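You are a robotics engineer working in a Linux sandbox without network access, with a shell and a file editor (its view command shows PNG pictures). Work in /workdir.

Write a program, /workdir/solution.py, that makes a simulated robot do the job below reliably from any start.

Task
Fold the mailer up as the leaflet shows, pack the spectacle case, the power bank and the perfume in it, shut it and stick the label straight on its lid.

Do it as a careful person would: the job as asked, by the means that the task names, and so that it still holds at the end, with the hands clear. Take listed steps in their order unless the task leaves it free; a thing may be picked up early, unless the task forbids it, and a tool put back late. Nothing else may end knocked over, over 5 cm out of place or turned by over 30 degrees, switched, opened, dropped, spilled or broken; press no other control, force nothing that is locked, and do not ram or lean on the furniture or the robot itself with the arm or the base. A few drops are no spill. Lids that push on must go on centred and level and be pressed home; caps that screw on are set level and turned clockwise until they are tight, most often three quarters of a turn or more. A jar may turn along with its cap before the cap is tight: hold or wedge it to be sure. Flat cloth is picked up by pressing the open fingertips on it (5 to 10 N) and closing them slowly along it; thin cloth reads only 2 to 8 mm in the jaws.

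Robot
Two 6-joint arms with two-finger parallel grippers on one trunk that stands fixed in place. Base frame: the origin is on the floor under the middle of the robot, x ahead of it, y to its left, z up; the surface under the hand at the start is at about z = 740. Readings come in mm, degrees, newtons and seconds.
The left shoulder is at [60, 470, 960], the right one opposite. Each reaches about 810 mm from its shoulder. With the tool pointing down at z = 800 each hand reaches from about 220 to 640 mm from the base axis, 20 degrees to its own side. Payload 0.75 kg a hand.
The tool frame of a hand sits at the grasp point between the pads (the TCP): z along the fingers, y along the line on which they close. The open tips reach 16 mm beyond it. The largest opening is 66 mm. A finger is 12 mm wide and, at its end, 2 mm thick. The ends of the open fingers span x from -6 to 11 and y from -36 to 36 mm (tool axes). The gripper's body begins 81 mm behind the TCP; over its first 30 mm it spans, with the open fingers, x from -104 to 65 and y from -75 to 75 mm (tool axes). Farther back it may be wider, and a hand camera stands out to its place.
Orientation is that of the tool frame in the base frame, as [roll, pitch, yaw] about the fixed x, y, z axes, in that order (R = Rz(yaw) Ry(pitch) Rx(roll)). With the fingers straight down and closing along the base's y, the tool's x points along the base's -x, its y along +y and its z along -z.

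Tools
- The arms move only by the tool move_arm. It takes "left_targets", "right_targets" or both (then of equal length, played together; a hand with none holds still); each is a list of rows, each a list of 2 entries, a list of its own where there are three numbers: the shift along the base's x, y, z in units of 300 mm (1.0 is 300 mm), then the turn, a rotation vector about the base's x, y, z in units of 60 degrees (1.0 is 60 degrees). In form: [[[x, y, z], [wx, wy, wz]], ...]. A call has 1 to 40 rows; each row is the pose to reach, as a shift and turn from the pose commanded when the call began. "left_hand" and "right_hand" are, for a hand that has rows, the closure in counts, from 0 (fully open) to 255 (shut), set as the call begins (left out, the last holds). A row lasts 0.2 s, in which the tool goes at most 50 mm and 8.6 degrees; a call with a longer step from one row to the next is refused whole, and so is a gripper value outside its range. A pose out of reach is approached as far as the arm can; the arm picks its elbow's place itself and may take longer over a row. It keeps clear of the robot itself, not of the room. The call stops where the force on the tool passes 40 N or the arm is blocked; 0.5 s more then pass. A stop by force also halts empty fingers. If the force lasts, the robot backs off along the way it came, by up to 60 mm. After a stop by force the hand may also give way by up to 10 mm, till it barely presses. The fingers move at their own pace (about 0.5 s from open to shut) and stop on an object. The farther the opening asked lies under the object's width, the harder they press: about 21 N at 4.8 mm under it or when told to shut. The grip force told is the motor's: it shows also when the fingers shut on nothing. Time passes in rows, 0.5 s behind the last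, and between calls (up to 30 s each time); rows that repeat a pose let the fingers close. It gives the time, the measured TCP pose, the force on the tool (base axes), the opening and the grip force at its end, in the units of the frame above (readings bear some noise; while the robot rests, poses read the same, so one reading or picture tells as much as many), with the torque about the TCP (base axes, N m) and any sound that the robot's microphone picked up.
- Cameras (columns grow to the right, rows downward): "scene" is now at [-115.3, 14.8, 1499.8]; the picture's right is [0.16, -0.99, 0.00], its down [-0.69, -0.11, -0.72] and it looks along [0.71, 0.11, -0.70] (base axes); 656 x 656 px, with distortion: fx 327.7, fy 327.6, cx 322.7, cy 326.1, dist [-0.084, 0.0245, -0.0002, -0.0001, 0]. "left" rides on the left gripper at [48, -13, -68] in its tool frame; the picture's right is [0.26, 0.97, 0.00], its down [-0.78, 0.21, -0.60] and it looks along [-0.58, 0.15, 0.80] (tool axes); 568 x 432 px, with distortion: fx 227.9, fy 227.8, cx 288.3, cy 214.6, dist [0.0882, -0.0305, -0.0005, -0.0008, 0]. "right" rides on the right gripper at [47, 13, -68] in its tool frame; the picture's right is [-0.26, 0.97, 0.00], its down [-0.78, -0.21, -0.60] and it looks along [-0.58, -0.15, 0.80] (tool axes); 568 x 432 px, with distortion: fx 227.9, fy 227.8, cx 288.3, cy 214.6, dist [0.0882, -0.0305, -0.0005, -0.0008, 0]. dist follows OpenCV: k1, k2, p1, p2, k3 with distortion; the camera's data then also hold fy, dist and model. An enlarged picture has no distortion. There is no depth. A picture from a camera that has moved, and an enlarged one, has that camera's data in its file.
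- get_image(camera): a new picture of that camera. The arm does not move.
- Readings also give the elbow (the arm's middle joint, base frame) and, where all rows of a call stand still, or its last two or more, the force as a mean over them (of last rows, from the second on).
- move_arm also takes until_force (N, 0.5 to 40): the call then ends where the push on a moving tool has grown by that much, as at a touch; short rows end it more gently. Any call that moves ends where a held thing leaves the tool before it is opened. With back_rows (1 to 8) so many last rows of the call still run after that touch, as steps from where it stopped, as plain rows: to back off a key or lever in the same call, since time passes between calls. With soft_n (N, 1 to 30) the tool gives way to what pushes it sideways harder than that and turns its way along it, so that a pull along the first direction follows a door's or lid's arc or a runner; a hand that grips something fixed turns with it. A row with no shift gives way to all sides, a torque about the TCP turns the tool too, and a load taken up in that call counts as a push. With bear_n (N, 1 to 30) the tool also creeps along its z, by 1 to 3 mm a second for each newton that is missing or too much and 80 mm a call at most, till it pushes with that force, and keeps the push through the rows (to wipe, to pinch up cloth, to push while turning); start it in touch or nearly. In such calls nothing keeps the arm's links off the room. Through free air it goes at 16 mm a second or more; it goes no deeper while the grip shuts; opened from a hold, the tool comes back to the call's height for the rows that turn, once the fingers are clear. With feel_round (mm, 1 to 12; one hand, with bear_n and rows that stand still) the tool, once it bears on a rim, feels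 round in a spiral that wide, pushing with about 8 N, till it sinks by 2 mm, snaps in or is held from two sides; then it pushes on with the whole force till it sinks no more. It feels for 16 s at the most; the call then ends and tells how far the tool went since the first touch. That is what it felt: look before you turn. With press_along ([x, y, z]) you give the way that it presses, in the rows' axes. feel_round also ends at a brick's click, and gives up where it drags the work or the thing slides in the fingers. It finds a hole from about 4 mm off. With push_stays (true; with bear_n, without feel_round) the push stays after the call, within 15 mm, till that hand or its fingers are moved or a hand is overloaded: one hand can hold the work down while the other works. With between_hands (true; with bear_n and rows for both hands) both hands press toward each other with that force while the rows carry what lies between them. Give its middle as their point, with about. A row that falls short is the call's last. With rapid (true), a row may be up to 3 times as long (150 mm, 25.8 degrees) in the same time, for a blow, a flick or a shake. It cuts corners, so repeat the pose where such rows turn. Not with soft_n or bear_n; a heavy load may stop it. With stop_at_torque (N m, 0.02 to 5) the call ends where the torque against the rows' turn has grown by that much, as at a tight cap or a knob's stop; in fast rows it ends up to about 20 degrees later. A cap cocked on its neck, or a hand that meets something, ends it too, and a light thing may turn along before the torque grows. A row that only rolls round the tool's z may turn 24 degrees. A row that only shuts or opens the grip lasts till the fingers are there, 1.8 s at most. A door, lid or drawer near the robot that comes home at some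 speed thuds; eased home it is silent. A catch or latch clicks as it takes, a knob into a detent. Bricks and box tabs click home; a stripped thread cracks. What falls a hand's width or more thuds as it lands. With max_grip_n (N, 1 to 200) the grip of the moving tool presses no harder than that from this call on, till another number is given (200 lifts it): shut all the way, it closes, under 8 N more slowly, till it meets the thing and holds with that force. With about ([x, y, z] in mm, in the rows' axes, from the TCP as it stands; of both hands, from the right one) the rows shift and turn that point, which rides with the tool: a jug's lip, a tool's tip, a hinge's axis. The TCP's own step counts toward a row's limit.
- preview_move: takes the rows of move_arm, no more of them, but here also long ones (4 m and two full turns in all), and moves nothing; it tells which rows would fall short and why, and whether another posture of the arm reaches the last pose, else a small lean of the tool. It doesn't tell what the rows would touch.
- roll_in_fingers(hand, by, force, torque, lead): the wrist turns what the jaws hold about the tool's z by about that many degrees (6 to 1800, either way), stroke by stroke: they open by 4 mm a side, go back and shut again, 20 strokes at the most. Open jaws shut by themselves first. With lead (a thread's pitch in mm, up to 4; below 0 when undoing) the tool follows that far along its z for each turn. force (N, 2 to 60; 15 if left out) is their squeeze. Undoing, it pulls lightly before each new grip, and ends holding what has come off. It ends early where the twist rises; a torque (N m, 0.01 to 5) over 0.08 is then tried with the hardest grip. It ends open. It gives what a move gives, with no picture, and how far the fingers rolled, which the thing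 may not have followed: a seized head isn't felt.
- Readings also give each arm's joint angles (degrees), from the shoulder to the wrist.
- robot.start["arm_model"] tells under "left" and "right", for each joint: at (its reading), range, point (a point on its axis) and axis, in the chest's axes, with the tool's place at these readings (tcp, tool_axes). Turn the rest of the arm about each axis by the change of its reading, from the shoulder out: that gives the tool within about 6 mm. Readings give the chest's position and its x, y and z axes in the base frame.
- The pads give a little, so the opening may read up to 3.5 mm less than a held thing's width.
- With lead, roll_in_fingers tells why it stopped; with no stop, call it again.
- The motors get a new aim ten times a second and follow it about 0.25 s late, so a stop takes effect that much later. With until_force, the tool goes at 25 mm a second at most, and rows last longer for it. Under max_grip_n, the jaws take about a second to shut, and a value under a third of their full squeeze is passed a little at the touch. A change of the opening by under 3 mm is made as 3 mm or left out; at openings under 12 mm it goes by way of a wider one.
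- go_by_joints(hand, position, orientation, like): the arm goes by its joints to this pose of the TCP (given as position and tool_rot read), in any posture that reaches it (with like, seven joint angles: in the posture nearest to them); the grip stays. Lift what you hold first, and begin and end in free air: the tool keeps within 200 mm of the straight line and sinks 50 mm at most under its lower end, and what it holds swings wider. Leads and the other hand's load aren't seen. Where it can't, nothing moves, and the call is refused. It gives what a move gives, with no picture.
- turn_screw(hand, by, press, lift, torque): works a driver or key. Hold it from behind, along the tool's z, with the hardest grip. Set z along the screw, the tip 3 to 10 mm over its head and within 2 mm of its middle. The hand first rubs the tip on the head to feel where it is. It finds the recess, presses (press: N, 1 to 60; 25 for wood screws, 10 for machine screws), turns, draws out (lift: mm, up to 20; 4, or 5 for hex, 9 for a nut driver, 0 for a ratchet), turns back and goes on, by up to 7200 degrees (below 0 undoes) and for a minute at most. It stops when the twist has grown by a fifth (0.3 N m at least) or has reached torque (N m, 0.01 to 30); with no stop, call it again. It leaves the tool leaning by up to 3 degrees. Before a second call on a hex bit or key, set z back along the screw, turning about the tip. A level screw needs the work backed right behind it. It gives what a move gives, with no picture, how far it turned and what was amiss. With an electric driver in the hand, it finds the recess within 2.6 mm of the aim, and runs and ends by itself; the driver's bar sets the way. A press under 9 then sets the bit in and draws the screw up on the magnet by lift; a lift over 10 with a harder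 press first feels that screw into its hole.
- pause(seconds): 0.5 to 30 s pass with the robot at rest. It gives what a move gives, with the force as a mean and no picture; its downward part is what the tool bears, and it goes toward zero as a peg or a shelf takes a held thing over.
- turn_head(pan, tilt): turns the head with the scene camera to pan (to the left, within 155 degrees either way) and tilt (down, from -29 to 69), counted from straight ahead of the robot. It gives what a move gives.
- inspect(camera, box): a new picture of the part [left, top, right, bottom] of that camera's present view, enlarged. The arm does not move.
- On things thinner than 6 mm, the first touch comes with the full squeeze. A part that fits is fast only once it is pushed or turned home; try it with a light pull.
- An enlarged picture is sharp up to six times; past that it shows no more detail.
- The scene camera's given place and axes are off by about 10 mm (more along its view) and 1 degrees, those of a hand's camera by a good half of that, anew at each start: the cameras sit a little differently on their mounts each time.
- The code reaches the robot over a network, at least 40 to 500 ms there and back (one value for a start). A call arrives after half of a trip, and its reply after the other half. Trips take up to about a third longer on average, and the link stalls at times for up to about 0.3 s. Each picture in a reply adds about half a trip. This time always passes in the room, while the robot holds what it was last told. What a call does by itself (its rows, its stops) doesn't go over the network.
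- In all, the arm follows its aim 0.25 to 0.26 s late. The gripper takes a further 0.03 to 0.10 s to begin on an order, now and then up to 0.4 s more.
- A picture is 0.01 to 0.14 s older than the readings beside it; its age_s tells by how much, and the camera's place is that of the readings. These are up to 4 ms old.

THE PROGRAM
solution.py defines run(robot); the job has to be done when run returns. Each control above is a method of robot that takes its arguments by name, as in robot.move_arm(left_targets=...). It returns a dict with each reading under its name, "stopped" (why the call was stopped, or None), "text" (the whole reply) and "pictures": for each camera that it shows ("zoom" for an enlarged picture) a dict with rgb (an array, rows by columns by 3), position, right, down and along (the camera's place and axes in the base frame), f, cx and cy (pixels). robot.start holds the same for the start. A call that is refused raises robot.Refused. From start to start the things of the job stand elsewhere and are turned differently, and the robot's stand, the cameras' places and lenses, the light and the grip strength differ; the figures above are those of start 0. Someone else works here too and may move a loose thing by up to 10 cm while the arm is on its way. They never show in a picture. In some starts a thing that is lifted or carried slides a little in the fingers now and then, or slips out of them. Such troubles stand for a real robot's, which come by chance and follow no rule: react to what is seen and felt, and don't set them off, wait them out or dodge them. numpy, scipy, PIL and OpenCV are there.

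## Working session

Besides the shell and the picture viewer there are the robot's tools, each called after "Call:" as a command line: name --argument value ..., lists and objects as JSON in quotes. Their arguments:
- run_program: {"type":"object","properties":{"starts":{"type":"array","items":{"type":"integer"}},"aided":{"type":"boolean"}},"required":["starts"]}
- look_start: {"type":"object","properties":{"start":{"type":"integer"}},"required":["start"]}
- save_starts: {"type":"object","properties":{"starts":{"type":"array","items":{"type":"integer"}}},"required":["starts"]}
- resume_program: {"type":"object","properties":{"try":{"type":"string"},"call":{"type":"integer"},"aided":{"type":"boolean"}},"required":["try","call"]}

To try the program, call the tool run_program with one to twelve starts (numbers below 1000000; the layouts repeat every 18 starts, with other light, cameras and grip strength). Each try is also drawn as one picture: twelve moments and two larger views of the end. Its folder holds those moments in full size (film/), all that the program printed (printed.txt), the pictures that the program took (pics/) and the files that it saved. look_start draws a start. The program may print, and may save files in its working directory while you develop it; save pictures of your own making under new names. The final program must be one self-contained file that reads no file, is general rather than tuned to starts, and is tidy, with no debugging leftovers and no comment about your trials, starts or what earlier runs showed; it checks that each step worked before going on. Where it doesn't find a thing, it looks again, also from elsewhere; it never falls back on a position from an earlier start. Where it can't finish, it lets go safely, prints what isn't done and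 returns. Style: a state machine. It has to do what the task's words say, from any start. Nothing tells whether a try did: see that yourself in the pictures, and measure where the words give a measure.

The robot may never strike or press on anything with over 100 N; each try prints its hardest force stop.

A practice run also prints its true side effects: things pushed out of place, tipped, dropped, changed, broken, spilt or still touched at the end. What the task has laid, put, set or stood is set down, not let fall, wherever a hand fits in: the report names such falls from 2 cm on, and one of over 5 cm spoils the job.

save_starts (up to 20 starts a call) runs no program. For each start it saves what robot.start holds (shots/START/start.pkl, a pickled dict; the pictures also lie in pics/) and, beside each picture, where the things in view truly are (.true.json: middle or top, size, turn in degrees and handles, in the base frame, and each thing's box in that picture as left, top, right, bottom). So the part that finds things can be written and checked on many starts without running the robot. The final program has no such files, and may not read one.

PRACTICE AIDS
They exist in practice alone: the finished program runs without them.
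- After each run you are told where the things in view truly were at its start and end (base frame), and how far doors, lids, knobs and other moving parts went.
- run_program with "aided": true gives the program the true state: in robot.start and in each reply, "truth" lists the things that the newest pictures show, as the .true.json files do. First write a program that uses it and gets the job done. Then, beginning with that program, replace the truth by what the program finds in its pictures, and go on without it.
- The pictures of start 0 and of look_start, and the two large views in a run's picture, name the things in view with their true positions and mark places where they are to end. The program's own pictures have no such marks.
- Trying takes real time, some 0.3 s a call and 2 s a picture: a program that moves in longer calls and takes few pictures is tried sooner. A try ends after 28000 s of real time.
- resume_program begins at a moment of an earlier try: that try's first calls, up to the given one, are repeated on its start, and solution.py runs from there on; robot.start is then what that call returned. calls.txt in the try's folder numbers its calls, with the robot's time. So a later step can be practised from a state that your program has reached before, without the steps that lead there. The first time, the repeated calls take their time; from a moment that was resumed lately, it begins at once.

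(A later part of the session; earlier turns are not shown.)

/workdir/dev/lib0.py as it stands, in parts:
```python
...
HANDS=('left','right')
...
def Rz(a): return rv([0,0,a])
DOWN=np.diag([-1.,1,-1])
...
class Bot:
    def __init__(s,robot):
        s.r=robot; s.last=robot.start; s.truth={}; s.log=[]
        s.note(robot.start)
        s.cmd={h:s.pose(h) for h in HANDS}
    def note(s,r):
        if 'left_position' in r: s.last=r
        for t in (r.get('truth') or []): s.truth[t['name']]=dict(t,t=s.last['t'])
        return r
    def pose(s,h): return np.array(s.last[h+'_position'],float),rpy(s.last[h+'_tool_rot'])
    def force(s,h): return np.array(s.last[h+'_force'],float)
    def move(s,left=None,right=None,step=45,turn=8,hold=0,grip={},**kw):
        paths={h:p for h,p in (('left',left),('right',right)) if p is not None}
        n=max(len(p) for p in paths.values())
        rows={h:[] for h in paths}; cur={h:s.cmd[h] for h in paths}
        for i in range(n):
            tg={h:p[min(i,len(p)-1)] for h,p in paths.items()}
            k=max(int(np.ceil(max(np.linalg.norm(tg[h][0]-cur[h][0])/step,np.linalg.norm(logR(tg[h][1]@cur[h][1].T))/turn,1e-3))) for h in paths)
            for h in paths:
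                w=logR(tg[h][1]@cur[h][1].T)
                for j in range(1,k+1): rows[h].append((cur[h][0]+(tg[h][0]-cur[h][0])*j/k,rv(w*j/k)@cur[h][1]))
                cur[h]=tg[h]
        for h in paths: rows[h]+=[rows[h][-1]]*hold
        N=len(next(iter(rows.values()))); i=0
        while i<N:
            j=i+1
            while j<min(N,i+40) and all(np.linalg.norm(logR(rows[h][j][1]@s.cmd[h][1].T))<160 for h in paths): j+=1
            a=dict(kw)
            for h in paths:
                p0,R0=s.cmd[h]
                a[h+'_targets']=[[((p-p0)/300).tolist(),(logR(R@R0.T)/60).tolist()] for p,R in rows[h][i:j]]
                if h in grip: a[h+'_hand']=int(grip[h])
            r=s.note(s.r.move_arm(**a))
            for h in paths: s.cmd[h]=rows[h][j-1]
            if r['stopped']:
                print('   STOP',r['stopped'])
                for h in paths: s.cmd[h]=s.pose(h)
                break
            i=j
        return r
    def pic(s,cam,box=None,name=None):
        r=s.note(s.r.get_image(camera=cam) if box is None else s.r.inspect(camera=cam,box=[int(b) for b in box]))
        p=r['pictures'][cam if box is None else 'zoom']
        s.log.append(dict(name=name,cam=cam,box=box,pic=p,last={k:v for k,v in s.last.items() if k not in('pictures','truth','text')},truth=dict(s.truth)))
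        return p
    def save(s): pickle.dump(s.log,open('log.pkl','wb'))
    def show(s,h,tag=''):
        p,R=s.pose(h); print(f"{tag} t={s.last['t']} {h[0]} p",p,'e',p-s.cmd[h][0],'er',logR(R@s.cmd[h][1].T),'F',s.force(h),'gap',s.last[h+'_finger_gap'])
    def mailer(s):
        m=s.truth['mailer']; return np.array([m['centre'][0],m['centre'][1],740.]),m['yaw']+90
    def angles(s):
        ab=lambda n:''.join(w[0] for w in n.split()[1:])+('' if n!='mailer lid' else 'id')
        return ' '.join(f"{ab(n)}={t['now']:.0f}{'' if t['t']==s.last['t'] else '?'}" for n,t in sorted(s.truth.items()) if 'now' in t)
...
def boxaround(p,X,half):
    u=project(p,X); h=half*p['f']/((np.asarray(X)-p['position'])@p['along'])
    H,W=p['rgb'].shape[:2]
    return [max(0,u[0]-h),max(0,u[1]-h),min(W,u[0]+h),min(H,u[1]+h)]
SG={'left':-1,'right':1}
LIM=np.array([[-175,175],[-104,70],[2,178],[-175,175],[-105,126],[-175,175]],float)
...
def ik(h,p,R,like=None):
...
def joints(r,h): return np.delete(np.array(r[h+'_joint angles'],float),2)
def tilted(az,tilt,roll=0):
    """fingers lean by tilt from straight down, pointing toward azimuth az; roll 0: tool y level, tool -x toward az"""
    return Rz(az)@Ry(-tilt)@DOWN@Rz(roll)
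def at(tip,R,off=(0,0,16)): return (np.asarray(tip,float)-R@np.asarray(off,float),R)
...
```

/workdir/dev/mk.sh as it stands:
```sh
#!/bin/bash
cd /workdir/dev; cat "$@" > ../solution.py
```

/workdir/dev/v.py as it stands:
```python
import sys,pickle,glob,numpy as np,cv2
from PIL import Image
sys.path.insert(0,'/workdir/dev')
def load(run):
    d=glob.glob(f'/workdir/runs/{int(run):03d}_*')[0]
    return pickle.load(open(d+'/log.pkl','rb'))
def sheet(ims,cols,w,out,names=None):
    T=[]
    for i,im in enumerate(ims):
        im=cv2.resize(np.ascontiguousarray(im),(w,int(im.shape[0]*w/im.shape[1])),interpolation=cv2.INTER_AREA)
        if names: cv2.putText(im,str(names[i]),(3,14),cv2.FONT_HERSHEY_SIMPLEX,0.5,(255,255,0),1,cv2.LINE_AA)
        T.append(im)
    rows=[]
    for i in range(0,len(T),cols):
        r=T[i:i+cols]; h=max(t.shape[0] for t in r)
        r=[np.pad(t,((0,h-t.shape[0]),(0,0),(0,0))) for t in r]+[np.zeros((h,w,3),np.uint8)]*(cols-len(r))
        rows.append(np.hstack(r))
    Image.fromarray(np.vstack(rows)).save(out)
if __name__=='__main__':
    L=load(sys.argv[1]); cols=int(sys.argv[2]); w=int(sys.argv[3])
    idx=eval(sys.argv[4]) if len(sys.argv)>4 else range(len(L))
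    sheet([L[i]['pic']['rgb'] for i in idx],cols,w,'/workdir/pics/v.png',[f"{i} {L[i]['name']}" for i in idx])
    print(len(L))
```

Call:
run_program --starts '[8]' --aided true

```text
start 8: the program ran to its end; ended at 86 s after 38 calls; force stops 1, the hardest at 44 N; side effects: lp box is still touched; picture: runs/006_start8/film.png
truly, at the start (base frame, mm): mailer middle [331.0, 29.0, 741.0], turned -85.0 degrees; spectacle case middle [365.0, 404.0, 753.0], turned -94.0 degrees; mailer inside top [335.0, 29.0, 743.0], turned -85.0 degrees; power bank middle [522.0, 293.0, 750.0], turned -154.0 degrees; perfume middle [411.0, 292.0, 753.0], turned -17.0 degrees; label middle [397.0, -391.0, 815.0], turned -86.0 degrees; mailer left inner wall middle [315.0, 227.0, 741.0], turned to 0.0 degrees (shut 90.0, open 0.0); mailer right front ear middle [251.0, -99.0, 741.0], turned to -0.0 degrees (shut 90.0, open 0.0); mailer right outer wall middle [341.0, -101.0, 741.0], turned to -0.0 degrees (shut 90.0, open 0.0); mailer left wall top middle [318.0, 193.0, 741.0], turned to 0.0 degrees (shut 90.0, open 0.0); mailer front wall middle [241.0, 21.0, 741.0], turned to 0.0 degrees (shut 90.0, open 0.0); mailer left back ear middle [410.0, 156.0, 741.0], turned to 0.0 degrees (shut 90.0, open 0.0); mailer right wall top middle [343.0, -136.0, 741.0], turned to 0.0 degrees (shut 90.0, open 0.0); mailer left lid wing middle [501.0, 153.0, 741.0], turned to 0.0 degrees (shut 90.0, open 0.0); mailer right inner wall middle [346.0, -170.0, 741.0], turned to 0.0 degrees (shut 90.0, open 0.0); mailer left outer wall middle [320.0, 158.0, 741.0], turned to -0.0 degrees (shut 90.0, open 0.0)
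truly, at the end (base frame, mm): mailer middle [340.0, 23.0, 741.0], turned -84.0 degrees; spectacle case middle [365.0, 404.0, 753.0], turned -94.0 degrees; mailer inside top [344.0, 24.0, 743.0], turned -84.0 degrees; power bank middle [522.0, 293.0, 750.0], turned -154.0 degrees; perfume middle [411.0, 292.0, 753.0], turned -17.0 degrees; label middle [397.0, -391.0, 815.0], turned -86.0 degrees; mailer right outer wall middle [353.0, -106.0, 741.0], turned to -0.0 degrees (shut 90.0, open 0.0); mailer left inner wall middle [320.0, 222.0, 742.0], turned to -0.0 degrees (shut 90.0, open 0.0); mailer left wall top middle [324.0, 188.0, 742.0], turned to -0.0 degrees (shut 90.0, open 0.0); mailer right front ear middle [263.0, -106.0, 742.0], turned to -0.0 degrees (shut 90.0, open 0.0); mailer right wall top middle [356.0, -141.0, 741.0], turned to -0.0 degrees (shut 90.0, open 0.0); mailer front wall middle [250.0, 15.0, 742.0], turned to 0.0 degrees (shut 90.0, open 0.0); mailer left outer wall middle [327.0, 153.0, 742.0], turned to 0.0 degrees (shut 90.0, open 0.0); mailer right back ear middle [441.0, -88.0, 742.0], turned to 0.0 degrees (shut 90.0, open 0.0); mailer back wall middle [430.0, 32.0, 741.0], turned to -0.0 degrees (shut 90.0, open 0.0); mailer right inner wall middle [360.0, -175.0, 742.0], turned to 0.0 degrees (shut 90.0, open 0.0)
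truly, parts that move: mailer left inner wall turns from 90 (shut) to 0 (open) degrees: 0 at the start, 0 to 0 on the way, -0 at the end; mailer right front ear turns from 90 (shut) to 0 (open) degrees: -0 at the start, -0 to -0 on the way, -0 at the end; mailer right outer wall turns from 90 (shut) to 0 (open) degrees: -0 at the start, -0 to -0 on the way, -0 at the end; mailer left wall top turns from 90 (shut) to 0 (open) degrees: 0 at the start, 0 to 0 on the way, -0 at the end; mailer front wall turns from 90 (shut) to 0 (open) degrees: 0 at the start, 0 to 0 on the way, 0 at the end; mailer left back ear turns from 90 (shut) to 0 (open) degrees: 0 at the start, 0 to 0 on the way, 0 at the end; mailer right wall top turns from 90 (shut) to 0 (open) degrees: 0 at the start, 0 to 0 on the way, -0 at the end; mailer left lid wing turns from 90 (shut) to 0 (open) degrees: 0 at the start, 0 to 0 on the way, 0 at the end
 t=6.7 l p [305.7 285.5 750.7] e [-3.   1.8  7.8] er [-0.3 -0.3  0.7] F [-8.7 11.2 24.2] gap 0.0
 t=6.7 r p [338.7 -45.3 762.2] e [ 0.7  5.7 25.9] er [ 2.9 -0.6 -0.7] F [ -7.6 -10.2  27.5] gap 0.0
   STOP stopped in row 3 (left hand): the force on the tool passed its limit at 44 N (the readings are from after the stop); the commanded pose is now the measured one
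8.4 (228, -7) [  1. 243.  -1.] [-0.3 -0.2  1.7] ['liw=0', 'low=0', 'lwt=0'] [337.0, 39.0, 741.0]
10.6 (215, -5) [  2.3 221.6  -0.8] [-8.4 13.2 19.4] ['liw=0', 'low=-0', 'lwt=0'] [339.0, 25.0, 742.0]
12.6 (212, 15) [ -2.2 214.5  10.6] [ 0.6  0.  -3.2] ['liw=-0', 'low=0', 'lwt=-0'] [340.0, 23.0, 741.0]
14.4 (200, 15) [ -4.  203.2  11.5] [-0.9  0.5 -2. ] ['liw=-0', 'low=0', 'lwt=-0'] [340.0, 23.0, 741.0]
16.9 (160, 15) [ -1.6 163.4  15.6] [-1.7  1.5  2.2] ['liw=-0', 'low=0', 'lwt=-0'] [340.0, 23.0, 741.0]
19.3 (125, 25) [ -1.  128.8  22.8] [-2.6  0.7  0.5] ['liw=-0', 'low=0', 'lwt=-0'] [340.0, 23.0, 741.0]
22.7 (200, 25) [  0.2 201.2  19.8] [ 3.3 -1.4 -4.5] ['liw=-0', 'low=0', 'lwt=-0'] [340.0, 23.0, 741.0]
26.7 (105, 45) [ -1.1 107.8  43.3] [-1.5  2.6  1.4] ['liw=-0', 'low=0', 'lwt=-0'] [340.0, 23.0, 741.0]
30.5 (200, 45) [ -0.8 199.9  39.6] [ 2.2 -0.9 -3.5] ['liw=-0', 'low=0', 'lwt=-0'] [340.0, 23.0, 741.0]
35.0 (80, 45) [ 0.  83.4 44.1] [-1.8  1.5  1.7] ['liw=-0', 'low=0', 'lwt=-0'] [340.0, 23.0, 741.0]
39.6 (200, 45) [  0.  200.3  40.7] [ 2.  -1.4 -4. ] ['liw=-0', 'low=0', 'lwt=-0'] [340.0, 23.0, 741.0]
43.7 (100, 45) [ -0.8 102.8  43.7] [-1.2  2.2  0.7] ['liw=-0', 'low=0', 'lwt=-0'] [340.0, 23.0, 741.0]
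46.3 (60, 35) [-0.9 64.3 33.1] [-0.3  1.7  2.1] ['liw=-0', 'low=0', 'lwt=-0'] [340.0, 23.0, 741.0]
48.9 (100, 60) [ -0.3 100.9  51.2] [ 2.4 -2.6 -3.3] ['liw=-0', 'low=0', 'lwt=-0'] [340.0, 23.0, 741.0]
52.9 (200, 60) [ -0.2 199.4  55.7] [ 3.  -1.9 -3.2] ['liw=-0', 'low=0', 'lwt=-0'] [340.0, 23.0, 741.0]
bw=-0 fw=0 lbe=0? lfe=0? liw=-0 llw=0? low=0 lwt=-0 rbe=0 rfe=-0 riw=0 row=-0 rwt=-0
bw=-0 fw=0 lbe=0? lfe=0? liw=-0 llw=0? low=0 lwt=-0 rbe=0 rfe=-0 riw=0 row=-0 rwt=-0
```

```bash
cd /workdir; cat >> dev/lib0.py <<'EOF'
def tip(b,h,off=(0,0,16)):
    p,R=b.pose(h); return p+R@np.asarray(off,float)
def shift(b,h,d,R=None):
    p,R0=b.cmd[h]; return (p+np.asarray(d,float),R0 if R is None else R)
EOF
cat > dev/e3.py <<'EOF'
def run(robot):
    b=Bot(robot); A=np.array
    c,a=b.mailer()
    M=lambda X,Y,Z: c+Rz(a)@A([X,Y,Z],float)
    b.note(robot.turn_head(pan=5,tilt=56))
    RL=tilted(a-90,38,-90); RR=tilted(a+90,35,90)
    b.move(left=[at(M(0,245,120),RL)],right=[at(M(0,-70,120),RR)],grip={'right':255,'left':255})
    sc=b.pic('scene',name='scene')
    b.move(left=[at(M(0,245,30),RL)],right=[at(M(0,-70,30),RR)],step=15)
    box=boxaround(sc,M(0,150,40),150)
    def st(h,tag):
        p,R=b.pose(h)
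        b.pic('scene',box,name=tag); print(b.last['t'],h,tag,Rz(-a)@(p+16*R[:,2]-c),b.force(h),[x for x in b.angles().split() if x[:3] in('low','liw','lwt')],b.truth['mailer']['centre'])
    r=b.move(right=[at(M(0,-70,-25),RR)],step=3,until_force=4); st('right','touch'); print(r['text'][:200])
    r=b.move(right=[b.cmd['right']],hold=6,bear_n=8,press_along=[0,0,-1],push_stays=True); st('right','bear'); print(r['text'][:400])
    r=b.move(left=[at(M(0,245,-25),RL)],step=3,until_force=4); st('left','touch');st('right','')
    r=b.move(left=[shift(b,'left',Rz(a)@[0,-28,0])],step=3,bear_n=2,press_along=[0,0,-1]); st('left','slide');st('right','');print(r['text'][:400])
    r=b.move(left=[b.cmd['left']]);st('left','still')
    r=b.move(left=[shift(b,'left',[0,0,15])],step=3);st('left','up')
    b.cmd['left']=b.pose('left')
    def go(Y,Z,R=RL,step=8):
        b.move(left=[at(M(0,Y,Z),R)],step=step); st('left',(Y,Z))
    go(200,15);go(160,15);go(125,25)
    go(200,25)
    go(105,45);go(200,45)
    go(80,45);go(200,45)
    go(100,45);go(60,35);go(100,60);go(200,60)
    for i in range(2):
        b.note(robot.pause(seconds=15)); st('left','wait')
    b.save()
EOF
dev/mk.sh lib0.py e3.py
```

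```text
(no output)
```

Call:
run_program --starts '[8]' --aided true

```text
start 8: the program ran to its end; ended at 99 s after 46 calls; force stops 0; side effects: lp box is still touched; picture: runs/007_start8/film.png
truly, at the start (base frame, mm): mailer middle [331.0, 29.0, 741.0], turned -85.0 degrees; spectacle case middle [365.0, 404.0, 753.0], turned -94.0 degrees; mailer inside top [335.0, 29.0, 743.0], turned -85.0 degrees; power bank middle [522.0, 293.0, 750.0], turned -154.0 degrees; perfume middle [411.0, 292.0, 753.0], turned -17.0 degrees; label middle [397.0, -391.0, 815.0], turned -86.0 degrees; mailer left inner wall middle [315.0, 227.0, 741.0], turned to 0.0 degrees (shut 90.0, open 0.0); mailer right front ear middle [251.0, -99.0, 741.0], turned to -0.0 degrees (shut 90.0, open 0.0); mailer right outer wall middle [341.0, -101.0, 741.0], turned to -0.0 degrees (shut 90.0, open 0.0); mailer left wall top middle [318.0, 193.0, 741.0], turned to 0.0 degrees (shut 90.0, open 0.0); mailer front wall middle [241.0, 21.0, 741.0], turned to 0.0 degrees (shut 90.0, open 0.0); mailer left back ear middle [410.0, 156.0, 741.0], turned to 0.0 degrees (shut 90.0, open 0.0); mailer right wall top middle [343.0, -136.0, 741.0], turned to 0.0 degrees (shut 90.0, open 0.0); mailer left lid wing middle [501.0, 153.0, 741.0], turned to 0.0 degrees (shut 90.0, open 0.0); mailer right inner wall middle [346.0, -170.0, 741.0], turned to 0.0 degrees (shut 90.0, open 0.0); mailer left outer wall middle [320.0, 158.0, 741.0], turned to -0.0 degrees (shut 90.0, open 0.0)
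truly, at the end (base frame, mm): mailer middle [336.0, 29.0, 741.0], turned -87.0 degrees; spectacle case middle [365.0, 404.0, 753.0], turned -94.0 degrees; mailer inside top [340.0, 30.0, 743.0], turned -87.0 degrees; power bank middle [522.0, 293.0, 750.0], turned -154.0 degrees; perfume middle [411.0, 292.0, 753.0], turned -17.0 degrees; label middle [397.0, -391.0, 815.0], turned -86.0 degrees; mailer right outer wall middle [344.0, -100.0, 741.0], turned to 0.0 degrees (shut 90.0, open 0.0); mailer left inner wall middle [325.0, 228.0, 741.0], turned to 0.0 degrees (shut 90.0, open 0.0); mailer left wall top middle [327.0, 194.0, 741.0], turned to -0.0 degrees (shut 90.0, open 0.0); mailer right wall top middle [346.0, -135.0, 741.0], turned to -0.0 degrees (shut 90.0, open 0.0); mailer right front ear middle [254.0, -97.0, 742.0], turned to 0.0 degrees (shut 90.0, open 0.0); mailer right back ear middle [432.0, -86.0, 742.0], turned to 0.0 degrees (shut 90.0, open 0.0); mailer left outer wall middle [329.0, 159.0, 741.0], turned to -0.0 degrees (shut 90.0, open 0.0); mailer front wall middle [246.0, 24.0, 742.0], turned to 0.0 degrees (shut 90.0, open 0.0); mailer right inner wall middle [348.0, -169.0, 741.0], turned to 0.0 degrees (shut 90.0, open 0.0); mailer back wall middle [427.0, 35.0, 741.0], turned to -0.0 degrees (shut 90.0, open 0.0)
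truly, parts that move: mailer left inner wall turns from 90 (shut) to 0 (open) degrees: 0 at the start, 0 to 0 on the way, 0 at the end; mailer right front ear turns from 90 (shut) to 0 (open) degrees: -0 at the start, -0 to -0 on the way, 0 at the end; mailer right outer wall turns from 90 (shut) to 0 (open) degrees: -0 at the start, -0 to -0 on the way, 0 at the end; mailer left wall top turns from 90 (shut) to 0 (open) degrees: 0 at the start, 0 to 0 on the way, -0 at the end; mailer front wall turns from 90 (shut) to 0 (open) degrees: 0 at the start, 0 to 0 on the way, 0 at the end; mailer left back ear turns from 90 (shut) to 0 (open) degrees: 0 at the start, 0 to 0 on the way, 0 at the end; mailer right wall top turns from 90 (shut) to 0 (open) degrees: 0 at the start, 0 to 0 on the way, -0 at the end; mailer left lid wing turns from 90 (shut) to 0 (open) degrees: 0 at the start, 0 to 0 on the way, 0 at the end
 got
16.2 left touch [ -2.1 245.1  -1. ] [-1.4  2.5  4.9] ['liw=0', 'low=0', 'lwt=0'] [333.0, 31.0, 741.0]
16.2 right  [ -3.1 -70.3   9.1] [-3.1 -4.1 10.2] ['liw=0', 'low=0', 'lwt=0'] [333.0, 31.0, 741.0]
20.3 left slide [  5.3 226.5  -0.5] [-2.3  8.8  7.2] ['liw=0', 'low=0', 'lwt=0'] [336.0, 29.0, 741.0]
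20.3 right  [ -1.5 -71.6   9.5] [-1.7 -4.6 11.6] ['liw=0', 'low=0', 'lwt=0'] [336.0, 29.0, 741.0]
t: 20.3
left_position: [315.2, 264.8, 752.1]
left_tool_rot: [-142.1, 0.6, -173.2]
left_force: [-2.3, 8.8, 7.2]
left_moment: [-0.01, 0.05, -0.12]
left_finger_gap: 0.0
left_grip_force: 25.4
left_joint angles: [19.3, 26.4, 0.0, 140.8, 99.9, 33.8, -70.1]
left_elbow: [236.0, 407.9, 1201.9]
right_position: [336.5, -51.9, 762.4]
right_tool_rot: [143.9, 0.0, -175.5]
right_force: [-1.7, -4.6, 11.6]
right_s
22.5 left still [  5.5 226.1  -0.5] [-2.3  9.3  7.2] ['liw=0', 'low=0', 'lwt=0'] [336.0, 29.0, 741.0]
24.9 left up [ -1.  218.8   9.1] [ 1.7 -0.4 -4. ] ['liw=0', 'low=-0', 'lwt=-0'] [336.0, 29.0, 741.0]
27.0 left (200, 15) [ -3.2 202.4  13. ] [ 0.1 -0.1 -3.4] ['liw=0', 'low=0', 'lwt=-0'] [336.0, 29.0, 741.0]
29.5 left (160, 15) [ -0.3 161.1  19. ] [-1.6  0.2  1.3] ['liw=0', 'low=-0', 'lwt=-0'] [336.0, 29.0, 741.0]
32.1 left (125, 25) [  0.5 126.3  28.4] [-1.6  2.   0.4] ['liw=0', 'low=-0', 'lwt=-0'] [336.0, 29.0, 741.0]
35.5 left (200, 25) [  0.9 198.7  24.1] [ 1.9 -1.7 -3.6] ['liw=0', 'low=-0', 'lwt=-0'] [336.0, 29.0, 741.0]
39.5 left (105, 45) [  0.4 106.5  48. ] [-2.2  1.8  0.7] ['liw=0', 'low=-0', 'lwt=-0'] [336.0, 29.0, 741.0]
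43.5 left (200, 45) [  0.2 198.3  44.5] [ 2.6 -1.1 -4.1] ['liw=0', 'low=-0', 'lwt=-0'] [336.0, 29.0, 741.0]
47.9 left (80, 45) [ 0.7 81.7 47.7] [-0.7  1.8  1.6] ['liw=0', 'low=-0', 'lwt=-0'] [336.0, 29.0, 741.0]
52.3 left (200, 45) [  1.4 198.   44.1] [ 3.  -1.9 -3.4] ['liw=0', 'low=-0', 'lwt=-0'] [336.0, 29.0, 741.0]
56.4 left (100, 45) [ -0.2 102.   48.6] [-2.2  1.9  2.3] ['liw=0', 'low=-0', 'lwt=-0'] [336.0, 29.0, 741.0]
59.0 left (60, 35) [ 0.5 62.  37.5] [-2.4  2.5  1.6] ['liw=0?', 'low=-0', 'lwt=-0'] [336.0, 29.0, 741.0]
61.6 left (100, 60) [ 0.2 98.9 56.2] [ 1.8 -2.5 -2.4] ['liw=0', 'low=-0', 'lwt=-0'] [336.0, 29.0, 741.0]
65.6 left (200, 60) [  1.5 199.2  59.7] [ 2.4 -0.2 -1.5] ['liw=0', 'low=-0', 'lwt=-0'] [336.0, 29.0, 741.0]
82.0 left wait [  0.3 199.7  60.8] [ 2.  -0.9 -1.8] ['liw=0', 'low=-0', 'lwt=-0'] [336.0, 29.0, 741.0]
98.4 left wait [  0.4 199.7  61.6] [ 0.9 -0.5 -1.3] ['liw=0', 'low=-0', 'lwt=-0'] [336.0, 29.0, 741.0]
```

```bash
cd /workdir; grep -v '^left_\|^right_' runs/007_start8/printed.txt | head -14 | cut -c1-400; python3 - <<'EOF'
import sys; sys.path.insert(0,'dev')
from v import *
L=load(7)
sheet([L[i]['pic']['rgb'][230:480,20:330] for i in (3,5,8)],3,500,'/workdir/pics/v.png',[L[i]['name'] for i in (3,5,8)])
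EOF
```

```text
   STOP stopped in row 11 (right hand): the force on the tool changed by as much as was asked; the commanded pose now lies on the row's line, as far along as the tool got
8.8 right touch [ -5.6 -73.4   9.3] [0.7 0.9 2.2] ['liw=0', 'low=-0', 'lwt=0'] [331.0, 29.0, 741.0]
t: 8.8
11.6 right bear [ -3.6 -70.8   9.1] [-4.5 -4.4  9.7] ['liw=0', 'low=0', 'lwt=0'] [332.0, 31.0, 741.0]
t: 11.6
r
   STOP stopped in row 16 (left hand): the force on the tool changed by as much as was asked; the commanded pose now lies on the row's line, as far along as the tool got
16.2 left touch [ -2.1 245.1  -1. ] [-1.4  2.5  4.9] ['liw=0', 'low=0', 'lwt=0'] [333.0, 31.0, 741.0]
16.2 right  [ -3.1 -70.3   9.1] [-3.1 -4.1 10.2] ['liw=0', 'low=0', 'lwt=0'] [333.0, 31.0, 741.0]
20.3 left slide [  5.3 226.5  -0.5] [-2.3  8.8  7.2] ['liw=0', 'low=0', 'lwt=0'] [336.0, 29.0, 741.0]
20.3 right  [ -1.5 -71.6   9.5] [-1.7 -4.6 11.6] ['liw=0', 'low=0', 'lwt=0'] [336.0, 29.0, 741.0]
t: 20.3
22.5 left still [  5.5 226.1  -0.5] [-2.3  9.3  7.2] ['liw=0', 'low=0', 'lwt=0'] [336.0, 29.0, 741.0]
24.9 left up [ -1.  218.8   9.1] [ 1.7 -0.4 -4. ] ['liw=0', 'low=-0', 'lwt=-0'] [336.0, 29.0, 741.0]
```

View /workdir/pics/v.png

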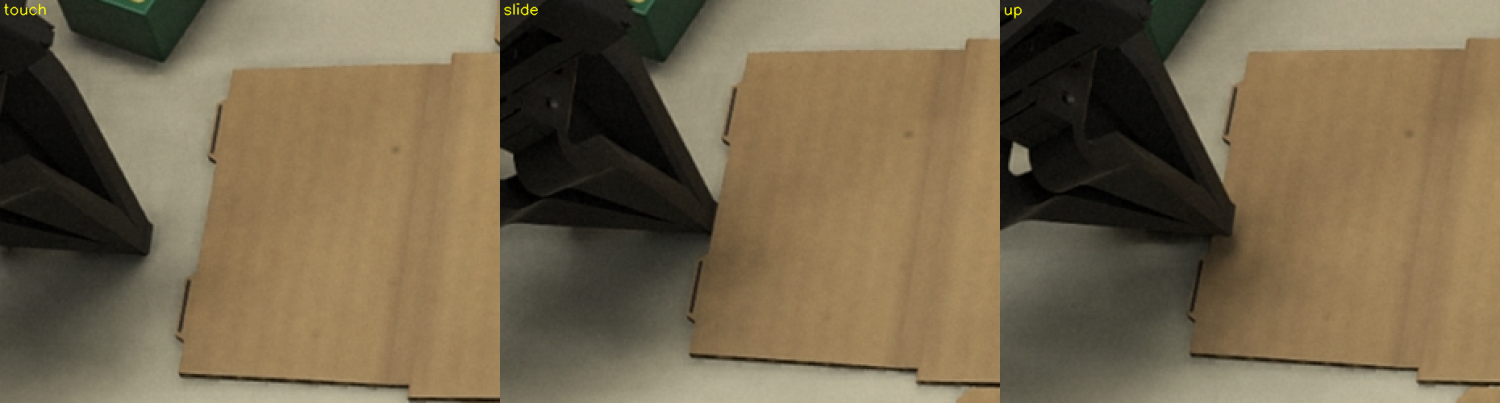

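```bash
cd /workdir
cat > dev/e3.py <<'EOF'
def run(robot):
    b=Bot(robot); A=np.array
    c,a=b.mailer()
    M=lambda X,Y,Z: c+Rz(a)@A([X,Y,Z],float)
    b.note(robot.turn_head(pan=5,tilt=56))
    RL=tilted(a-90,45,-90); RR=tilted(a+90,35,90); off=[0,34,16]
    b.move(left=[at(M(0,245,120),RL,off)],right=[at(M(0,-70,120),RR)],grip={'right':255,'left':0})
    sc=b.pic('scene',name='scene')
    b.move(left=[at(M(0,245,30),RL,off)],right=[at(M(0,-70,30),RR)],step=15)
    box=boxaround(sc,M(0,150,40),150)
    def st(h,tag):
        b.pic('scene',box,name=tag); print(b.last['t'],tag,Rz(-a)@(tip(b,h,off)-c),b.force(h),*[x for x in b.angles().split() if x[:3] in('low','liw','lwt')],b.truth['mailer']['centre'][:2])
    r=b.move(right=[at(M(0,-70,-25),RR)],step=3,until_force=4)
    r=b.move(right=[b.cmd['right']],hold=6,bear_n=10,press_along=[0,0,-1],push_stays=True)
    r=b.move(left=[at(M(0,245,-25),RL,off)],step=3,until_force=4); st('left','touch')
    r=b.move(left=[shift(b,'left',Rz(a)@[0,-30,0])],step=3,bear_n=2,press_along=[0,0,-1]); st('left','slide')
    r=b.move(left=[shift(b,'left',Rz(a)@[0,-3,20])],step=3);st('left','up')
    b.cmd['left']=b.pose('left')
    def go(Y,Z,R=RL,step=8):
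        b.move(left=[at(M(0,Y,Z),R,off)],step=step); st('left',(Y,Z))
    go(200,20);go(180,50);go(160,70);go(150,90);go(230,90);go(260,20)
    RL=tilted(a-90,38,-90);off[1]=0
    b.move(left=[at(M(0,240,10),RL)],grip={'left':255})
    go(150,10,RL);go(125,25,RL)
    go(200,25,RL)
    go(105,45,RL);go(200,45,RL)
    go(80,45,RL);go(200,45,RL)
    go(100,45,RL);go(60,35,RL);go(100,60,RL);go(200,60,RL)
    for i in range(2):
        b.note(robot.pause(seconds=15)); st('left','wait')
    b.save()
EOF
dev/mk.sh lib0.py e3.py
```

```text
(no output)
```

Call:
run_program --starts '[8]' --aided true

```text
start 8: the program ran to its end; ended at 113 s after 51 calls; force stops 0; side effects: lp box is still touched; picture: runs/008_start8/film.png
truly, at the start (base frame, mm): mailer middle [331.0, 29.0, 741.0], turned -85.0 degrees; spectacle case middle [365.0, 404.0, 753.0], turned -94.0 degrees; mailer inside top [335.0, 29.0, 743.0], turned -85.0 degrees; power bank middle [522.0, 293.0, 750.0], turned -154.0 degrees; perfume middle [411.0, 292.0, 753.0], turned -17.0 degrees; label middle [397.0, -391.0, 815.0], turned -86.0 degrees; mailer left inner wall middle [315.0, 227.0, 741.0], turned to 0.0 degrees (shut 90.0, open 0.0); mailer right front ear middle [251.0, -99.0, 741.0], turned to -0.0 degrees (shut 90.0, open 0.0); mailer right outer wall middle [341.0, -101.0, 741.0], turned to -0.0 degrees (shut 90.0, open 0.0); mailer left wall top middle [318.0, 193.0, 741.0], turned to 0.0 degrees (shut 90.0, open 0.0); mailer front wall middle [241.0, 21.0, 741.0], turned to 0.0 degrees (shut 90.0, open 0.0); mailer left back ear middle [410.0, 156.0, 741.0], turned to 0.0 degrees (shut 90.0, open 0.0); mailer right wall top middle [343.0, -136.0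, 741.0], turned to 0.0 degrees (shut 90.0, open 0.0); mailer left lid wing middle [501.0, 153.0, 741.0], turned to 0.0 degrees (shut 90.0, open 0.0); mailer right inner wall middle [346.0, -170.0, 741.0], turned to 0.0 degrees (shut 90.0, open 0.0); mailer left outer wall middle [320.0, 158.0, 741.0], turned to -0.0 degrees (shut 90.0, open 0.0)
truly, at the end (base frame, mm): mailer middle [335.0, 31.0, 741.0], turned -86.0 degrees; spectacle case middle [365.0, 404.0, 753.0], turned -94.0 degrees; mailer inside top [339.0, 31.0, 743.0], turned -86.0 degrees; power bank middle [522.0, 293.0, 750.0], turned -154.0 degrees; perfume middle [411.0, 292.0, 753.0], turned -17.0 degrees; label middle [397.0, -391.0, 815.0], turned -86.0 degrees; mailer right outer wall middle [345.0, -99.0, 742.0], turned to 0.0 degrees (shut 90.0, open 0.0); mailer left inner wall middle [320.0, 229.0, 743.0], turned to 1.0 degrees (shut 90.0, open 0.0); mailer left wall top middle [323.0, 195.0, 742.0], turned to 1.0 degrees (shut 90.0, open 0.0); mailer right wall top middle [347.0, -134.0, 742.0], turned to -0.0 degrees (shut 90.0, open 0.0); mailer right front ear middle [255.0, -97.0, 742.0], turned to 0.0 degrees (shut 90.0, open 0.0); mailer left outer wall middle [326.0, 160.0, 742.0], turned to 0.2 degrees (shut 90.0, open 0.0); mailer right back ear middle [433.0, -84.0, 742.0], turned to 0.0 degrees (shut 90.0, open 0.0); mailer front wall middle [245.0, 24.0, 742.0], turned to 0.0 degrees (shut 90.0, open 0.0); mailer right inner wall middle [350.0, -168.0, 742.0], turned to -0.0 degrees (shut 90.0, open 0.0); mailer back wall middle [426.0, 37.0, 741.0], turned to -0.0 degrees (shut 90.0, open 0.0)
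truly, parts that move: mailer left inner wall turns from 90 (shut) to 0 (open) degrees: 0 at the start, 0 to 1 on the way, 1 at the end; mailer right front ear turns from 90 (shut) to 0 (open) degrees: -0 at the start, -0 to -0 on the way, 0 at the end; mailer right outer wall turns from 90 (shut) to 0 (open) degrees: -0 at the start, -0 to -0 on the way, 0 at the end; mailer left wall top turns from 90 (shut) to 0 (open) degrees: 0 at the start, 0 to 1 on the way, 1 at the end; mailer front wall turns from 90 (shut) to 0 (open) degrees: 0 at the start, 0 to 0 on the way, 0 at the end; mailer left back ear turns from 90 (shut) to 0 (open) degrees: 0 at the start, 0 to 0 on the way, 0 at the end; mailer right wall top turns from 90 (shut) to 0 (open) degrees: 0 at the start, 0 to 0 on the way, -0 at the end; mailer left lid wing turns from 90 (shut) to 0 (open) degrees: 0 at the start, 0 to 0 on the way, 0 at the end
   STOP stopped in row 11 (right hand): the force on the tool changed by as much as was asked; the commanded pose now lies on the row's line, as far along as the tool got
   STOP stopped in row 15 (left hand): the force on the tool changed by as much as was asked; the commanded pose now lies on the row's line, as far along as the tool got
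15.1 touch [ -0.8 246.4  -0.8] [-1.5  0.3  4.2] liw=-0 low=0 lwt=0 [332.0, 31.0]
18.9 slide [  5.9 227.1  -0.4] [-3.4 12.7  9.4] liw=0 low=-0 lwt=0 [334.0, 30.0]
21.7 up [ -3.7 215.8  12.7] [-0.7  0.5 -3.1] liw=1 low=0 lwt=1 [334.0, 29.0]
23.7 (200, 20) [ -0.4 200.   20.3] [-1.3 -0.1 -3.1] liw=1 low=0 lwt=1 [334.0, 29.0]
26.1 (180, 50) [  0.4 181.1  48.7] [ 0.4  0.1 -3.5] liw=1 low=0 lwt=1 [335.0, 29.0]
28.3 (160, 70) [  0.4 160.4  68. ] [ 0.2  0.1 -2.8] liw=1 low=0 lwt=1 [335.0, 30.0]
30.3 (150, 90) [  1.4 150.5  87.3] [-0.7  0.2 -2.7] liw=1 low=0 lwt=1 [335.0, 30.0]
33.8 (230, 90) [  4.8 226.1  92.8] [ 2.9 -2.3 -2.8] liw=1 low=0 lwt=1 [335.0, 30.0]
37.2 (260, 20) [  5.2 254.9  28.4] [ 1.1 -0.2  2.4] liw=1 low=0 lwt=1 [335.0, 30.0]
42.6 (150, 10) [  1.6 148.9  16.7] [-0.8  1.6  1.7] liw=1 low=0 lwt=1 [335.0, 30.0]
44.8 (125, 25) [ -0.8 126.4  23.4] [ 0.2  1.3 -3.5] liw=1 low=0 lwt=1 [335.0, 30.0]
48.3 (200, 25) [  2.8 196.9  27.1] [ 2.9 -1.6 -2.6] liw=1 low=0 lwt=1 [335.0, 30.0]
52.5 (105, 45) [  3.5 105.2  51.7] [-0.9  3.2  0.8] liw=1 low=0 lwt=1 [335.0, 30.0]
56.3 (200, 45) [  2.5 195.9  47.5] [ 2.8 -1.9 -4.1] liw=1 low=0 lwt=1 [335.0, 30.0]
60.7 (80, 45) [ 3.4 80.4 49.9] [-2.1  1.9  1.6] liw=1 low=0 lwt=1 [335.0, 30.0]
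65.2 (200, 45) [  2.9 196.6  47. ] [ 2.4 -1.6 -2.3] liw=1 low=0 lwt=1 [335.0, 30.0]
69.2 (100, 45) [  2.1 100.5  51.7] [-2.   2.6  0.9] liw=1 low=0 lwt=1 [335.0, 30.0]
71.9 (60, 35) [ 2.5 60.2 40.4] [-1.9  2.4  1.4] liw=1? low=0 lwt=1 [335.0, 30.0]
74.7 (100, 60) [ 3.  98.2 57.8] [ 2.4 -2.  -2.4] liw=1 low=0 lwt=1 [335.0, 30.0]
78.9 (200, 60) [  3.1 195.6  62.5] [ 2.7 -1.1 -3. ] liw=1 low=0 lwt=1 [335.0, 30.0]
95.3 wait [  2.1 196.3  63.5] [ 0.7 -1.6 -1.8] liw=1 low=0 lwt=1 [335.0, 30.0]
111.7 wait [  2.4 196.1  64.3] [ 1.   0.1 -1.7] liw=1 low=0 lwt=1 [335.0, 31.0]
```

```bash
cd /workdir; python3 - <<'EOF'
s=open('dev/lib0.py').read()
s=s.replace("s.truth={}; s.log=[]","s.truth={}; s.log=[]; s.calls=[]")
s=s.replace("""            if r['stopped']:
                print('   STOP',r['stopped'])""","""            s.calls.append(dict(cmd=dict(s.cmd),kw=kw,r={k:v for k,v in r.items() if k not in('pictures','truth','text')}))
            if r['stopped']:
                if 'as much as was asked' not in r['stopped']: print('   STOP',r['stopped'][:110])""")
s=s.replace("def save(s): pickle.dump(s.log,open('log.pkl','wb'))","def save(s): pickle.dump(s.log,open('log.pkl','wb')); pickle.dump(s.calls,open('calls.pkl','wb'))")
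s=s.replace("truth=dict(s.truth)))","truth=dict(s.truth),cmd=dict(s.cmd)))")
open('dev/lib0.py','w').write(s)
EOF
cat > dev/e4.py <<'EOF'
def run(robot):
    b=Bot(robot); A=np.array
    c,a=b.mailer()
    M=lambda X,Y,Z: c+Rz(a)@A([X,Y,Z],float)
    rng=np.random.default_rng(1)
    park={'left':(A([300,430,1050.]),DOWN),'right':(A([300,-430,1050.]),DOWN)}
    b.move(left=[park['left']],right=[park['right']])
    b.note(robot.turn_head(pan=5,tilt=56))
    sc=b.pic('scene',name='scene')
    b.pic('scene',boxaround(sc,M(90,0,0),290),name='blank')
    for h in HANDS:
        s=-SG[h]; n=0; q=joints(b.last,h)
        while n<22:
            az=-s*90+rng.uniform(-50,70)*s; tl=rng.uniform(0,48); roll=-s*rng.uniform(20,160) if n>3 else -s*(90+(-s*az-90)*-1)
            R=tilted(az,tl,roll); P=M(rng.uniform(-70,170),s*rng.uniform(20,200),rng.uniform(45,150))
            p,_=at(P,R); q=ik(h,p,R)
            if q is None or (q<LIM[:,0]+15).any() or (q>LIM[:,1]-15).any() or q[4]<20 or abs(q[3])>110 or abs(q[5])>150: continue
            b.move(**{h:[(p,R)]}); n+=1
            b.pic(h,name='cal')
            if n%2==0: b.pic('scene',boxaround(sc,P,75),name='tip'+h)
        R=tilted(-s*90,35,-s*90)
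        b.move(**{h:[at(M(0,s*40,90),R),at(M(0,s*40,25),R)]},grip={h:255})
        b.move(**{h:[at(M(0,s*40,-25),R)]},step=3,until_force=4)
        p0=b.cmd[h][0]
        for d in ([0,0,-5],[0,0,-10],[6,0,-10],[-6,0,-10],[0,6,-10],[0,-6,-10],[0,0,-10],[0,0,-5],[0,0,0]):
            b.move(**{h:[(p0+d,R)]},hold=2); b.show(h,d)
        b.move(**{h:[at(M(0,s*40,120),R),park[h]]},grip={h:0})
        c,a=b.mailer()
    b.save()
EOF
sed -i 's/^        R=tilted(-s\*90,35,-s\*90)$/        b.move(**{h:[shift(b,h,[0,0,60]),park[h]]})\n    for h in HANDS:\n        s=-SG[h]; R=tilted(-s*90,35,-s*90)/' dev/e4.py
dev/mk.sh lib0.py e4.py
```

```text
(no output)
```

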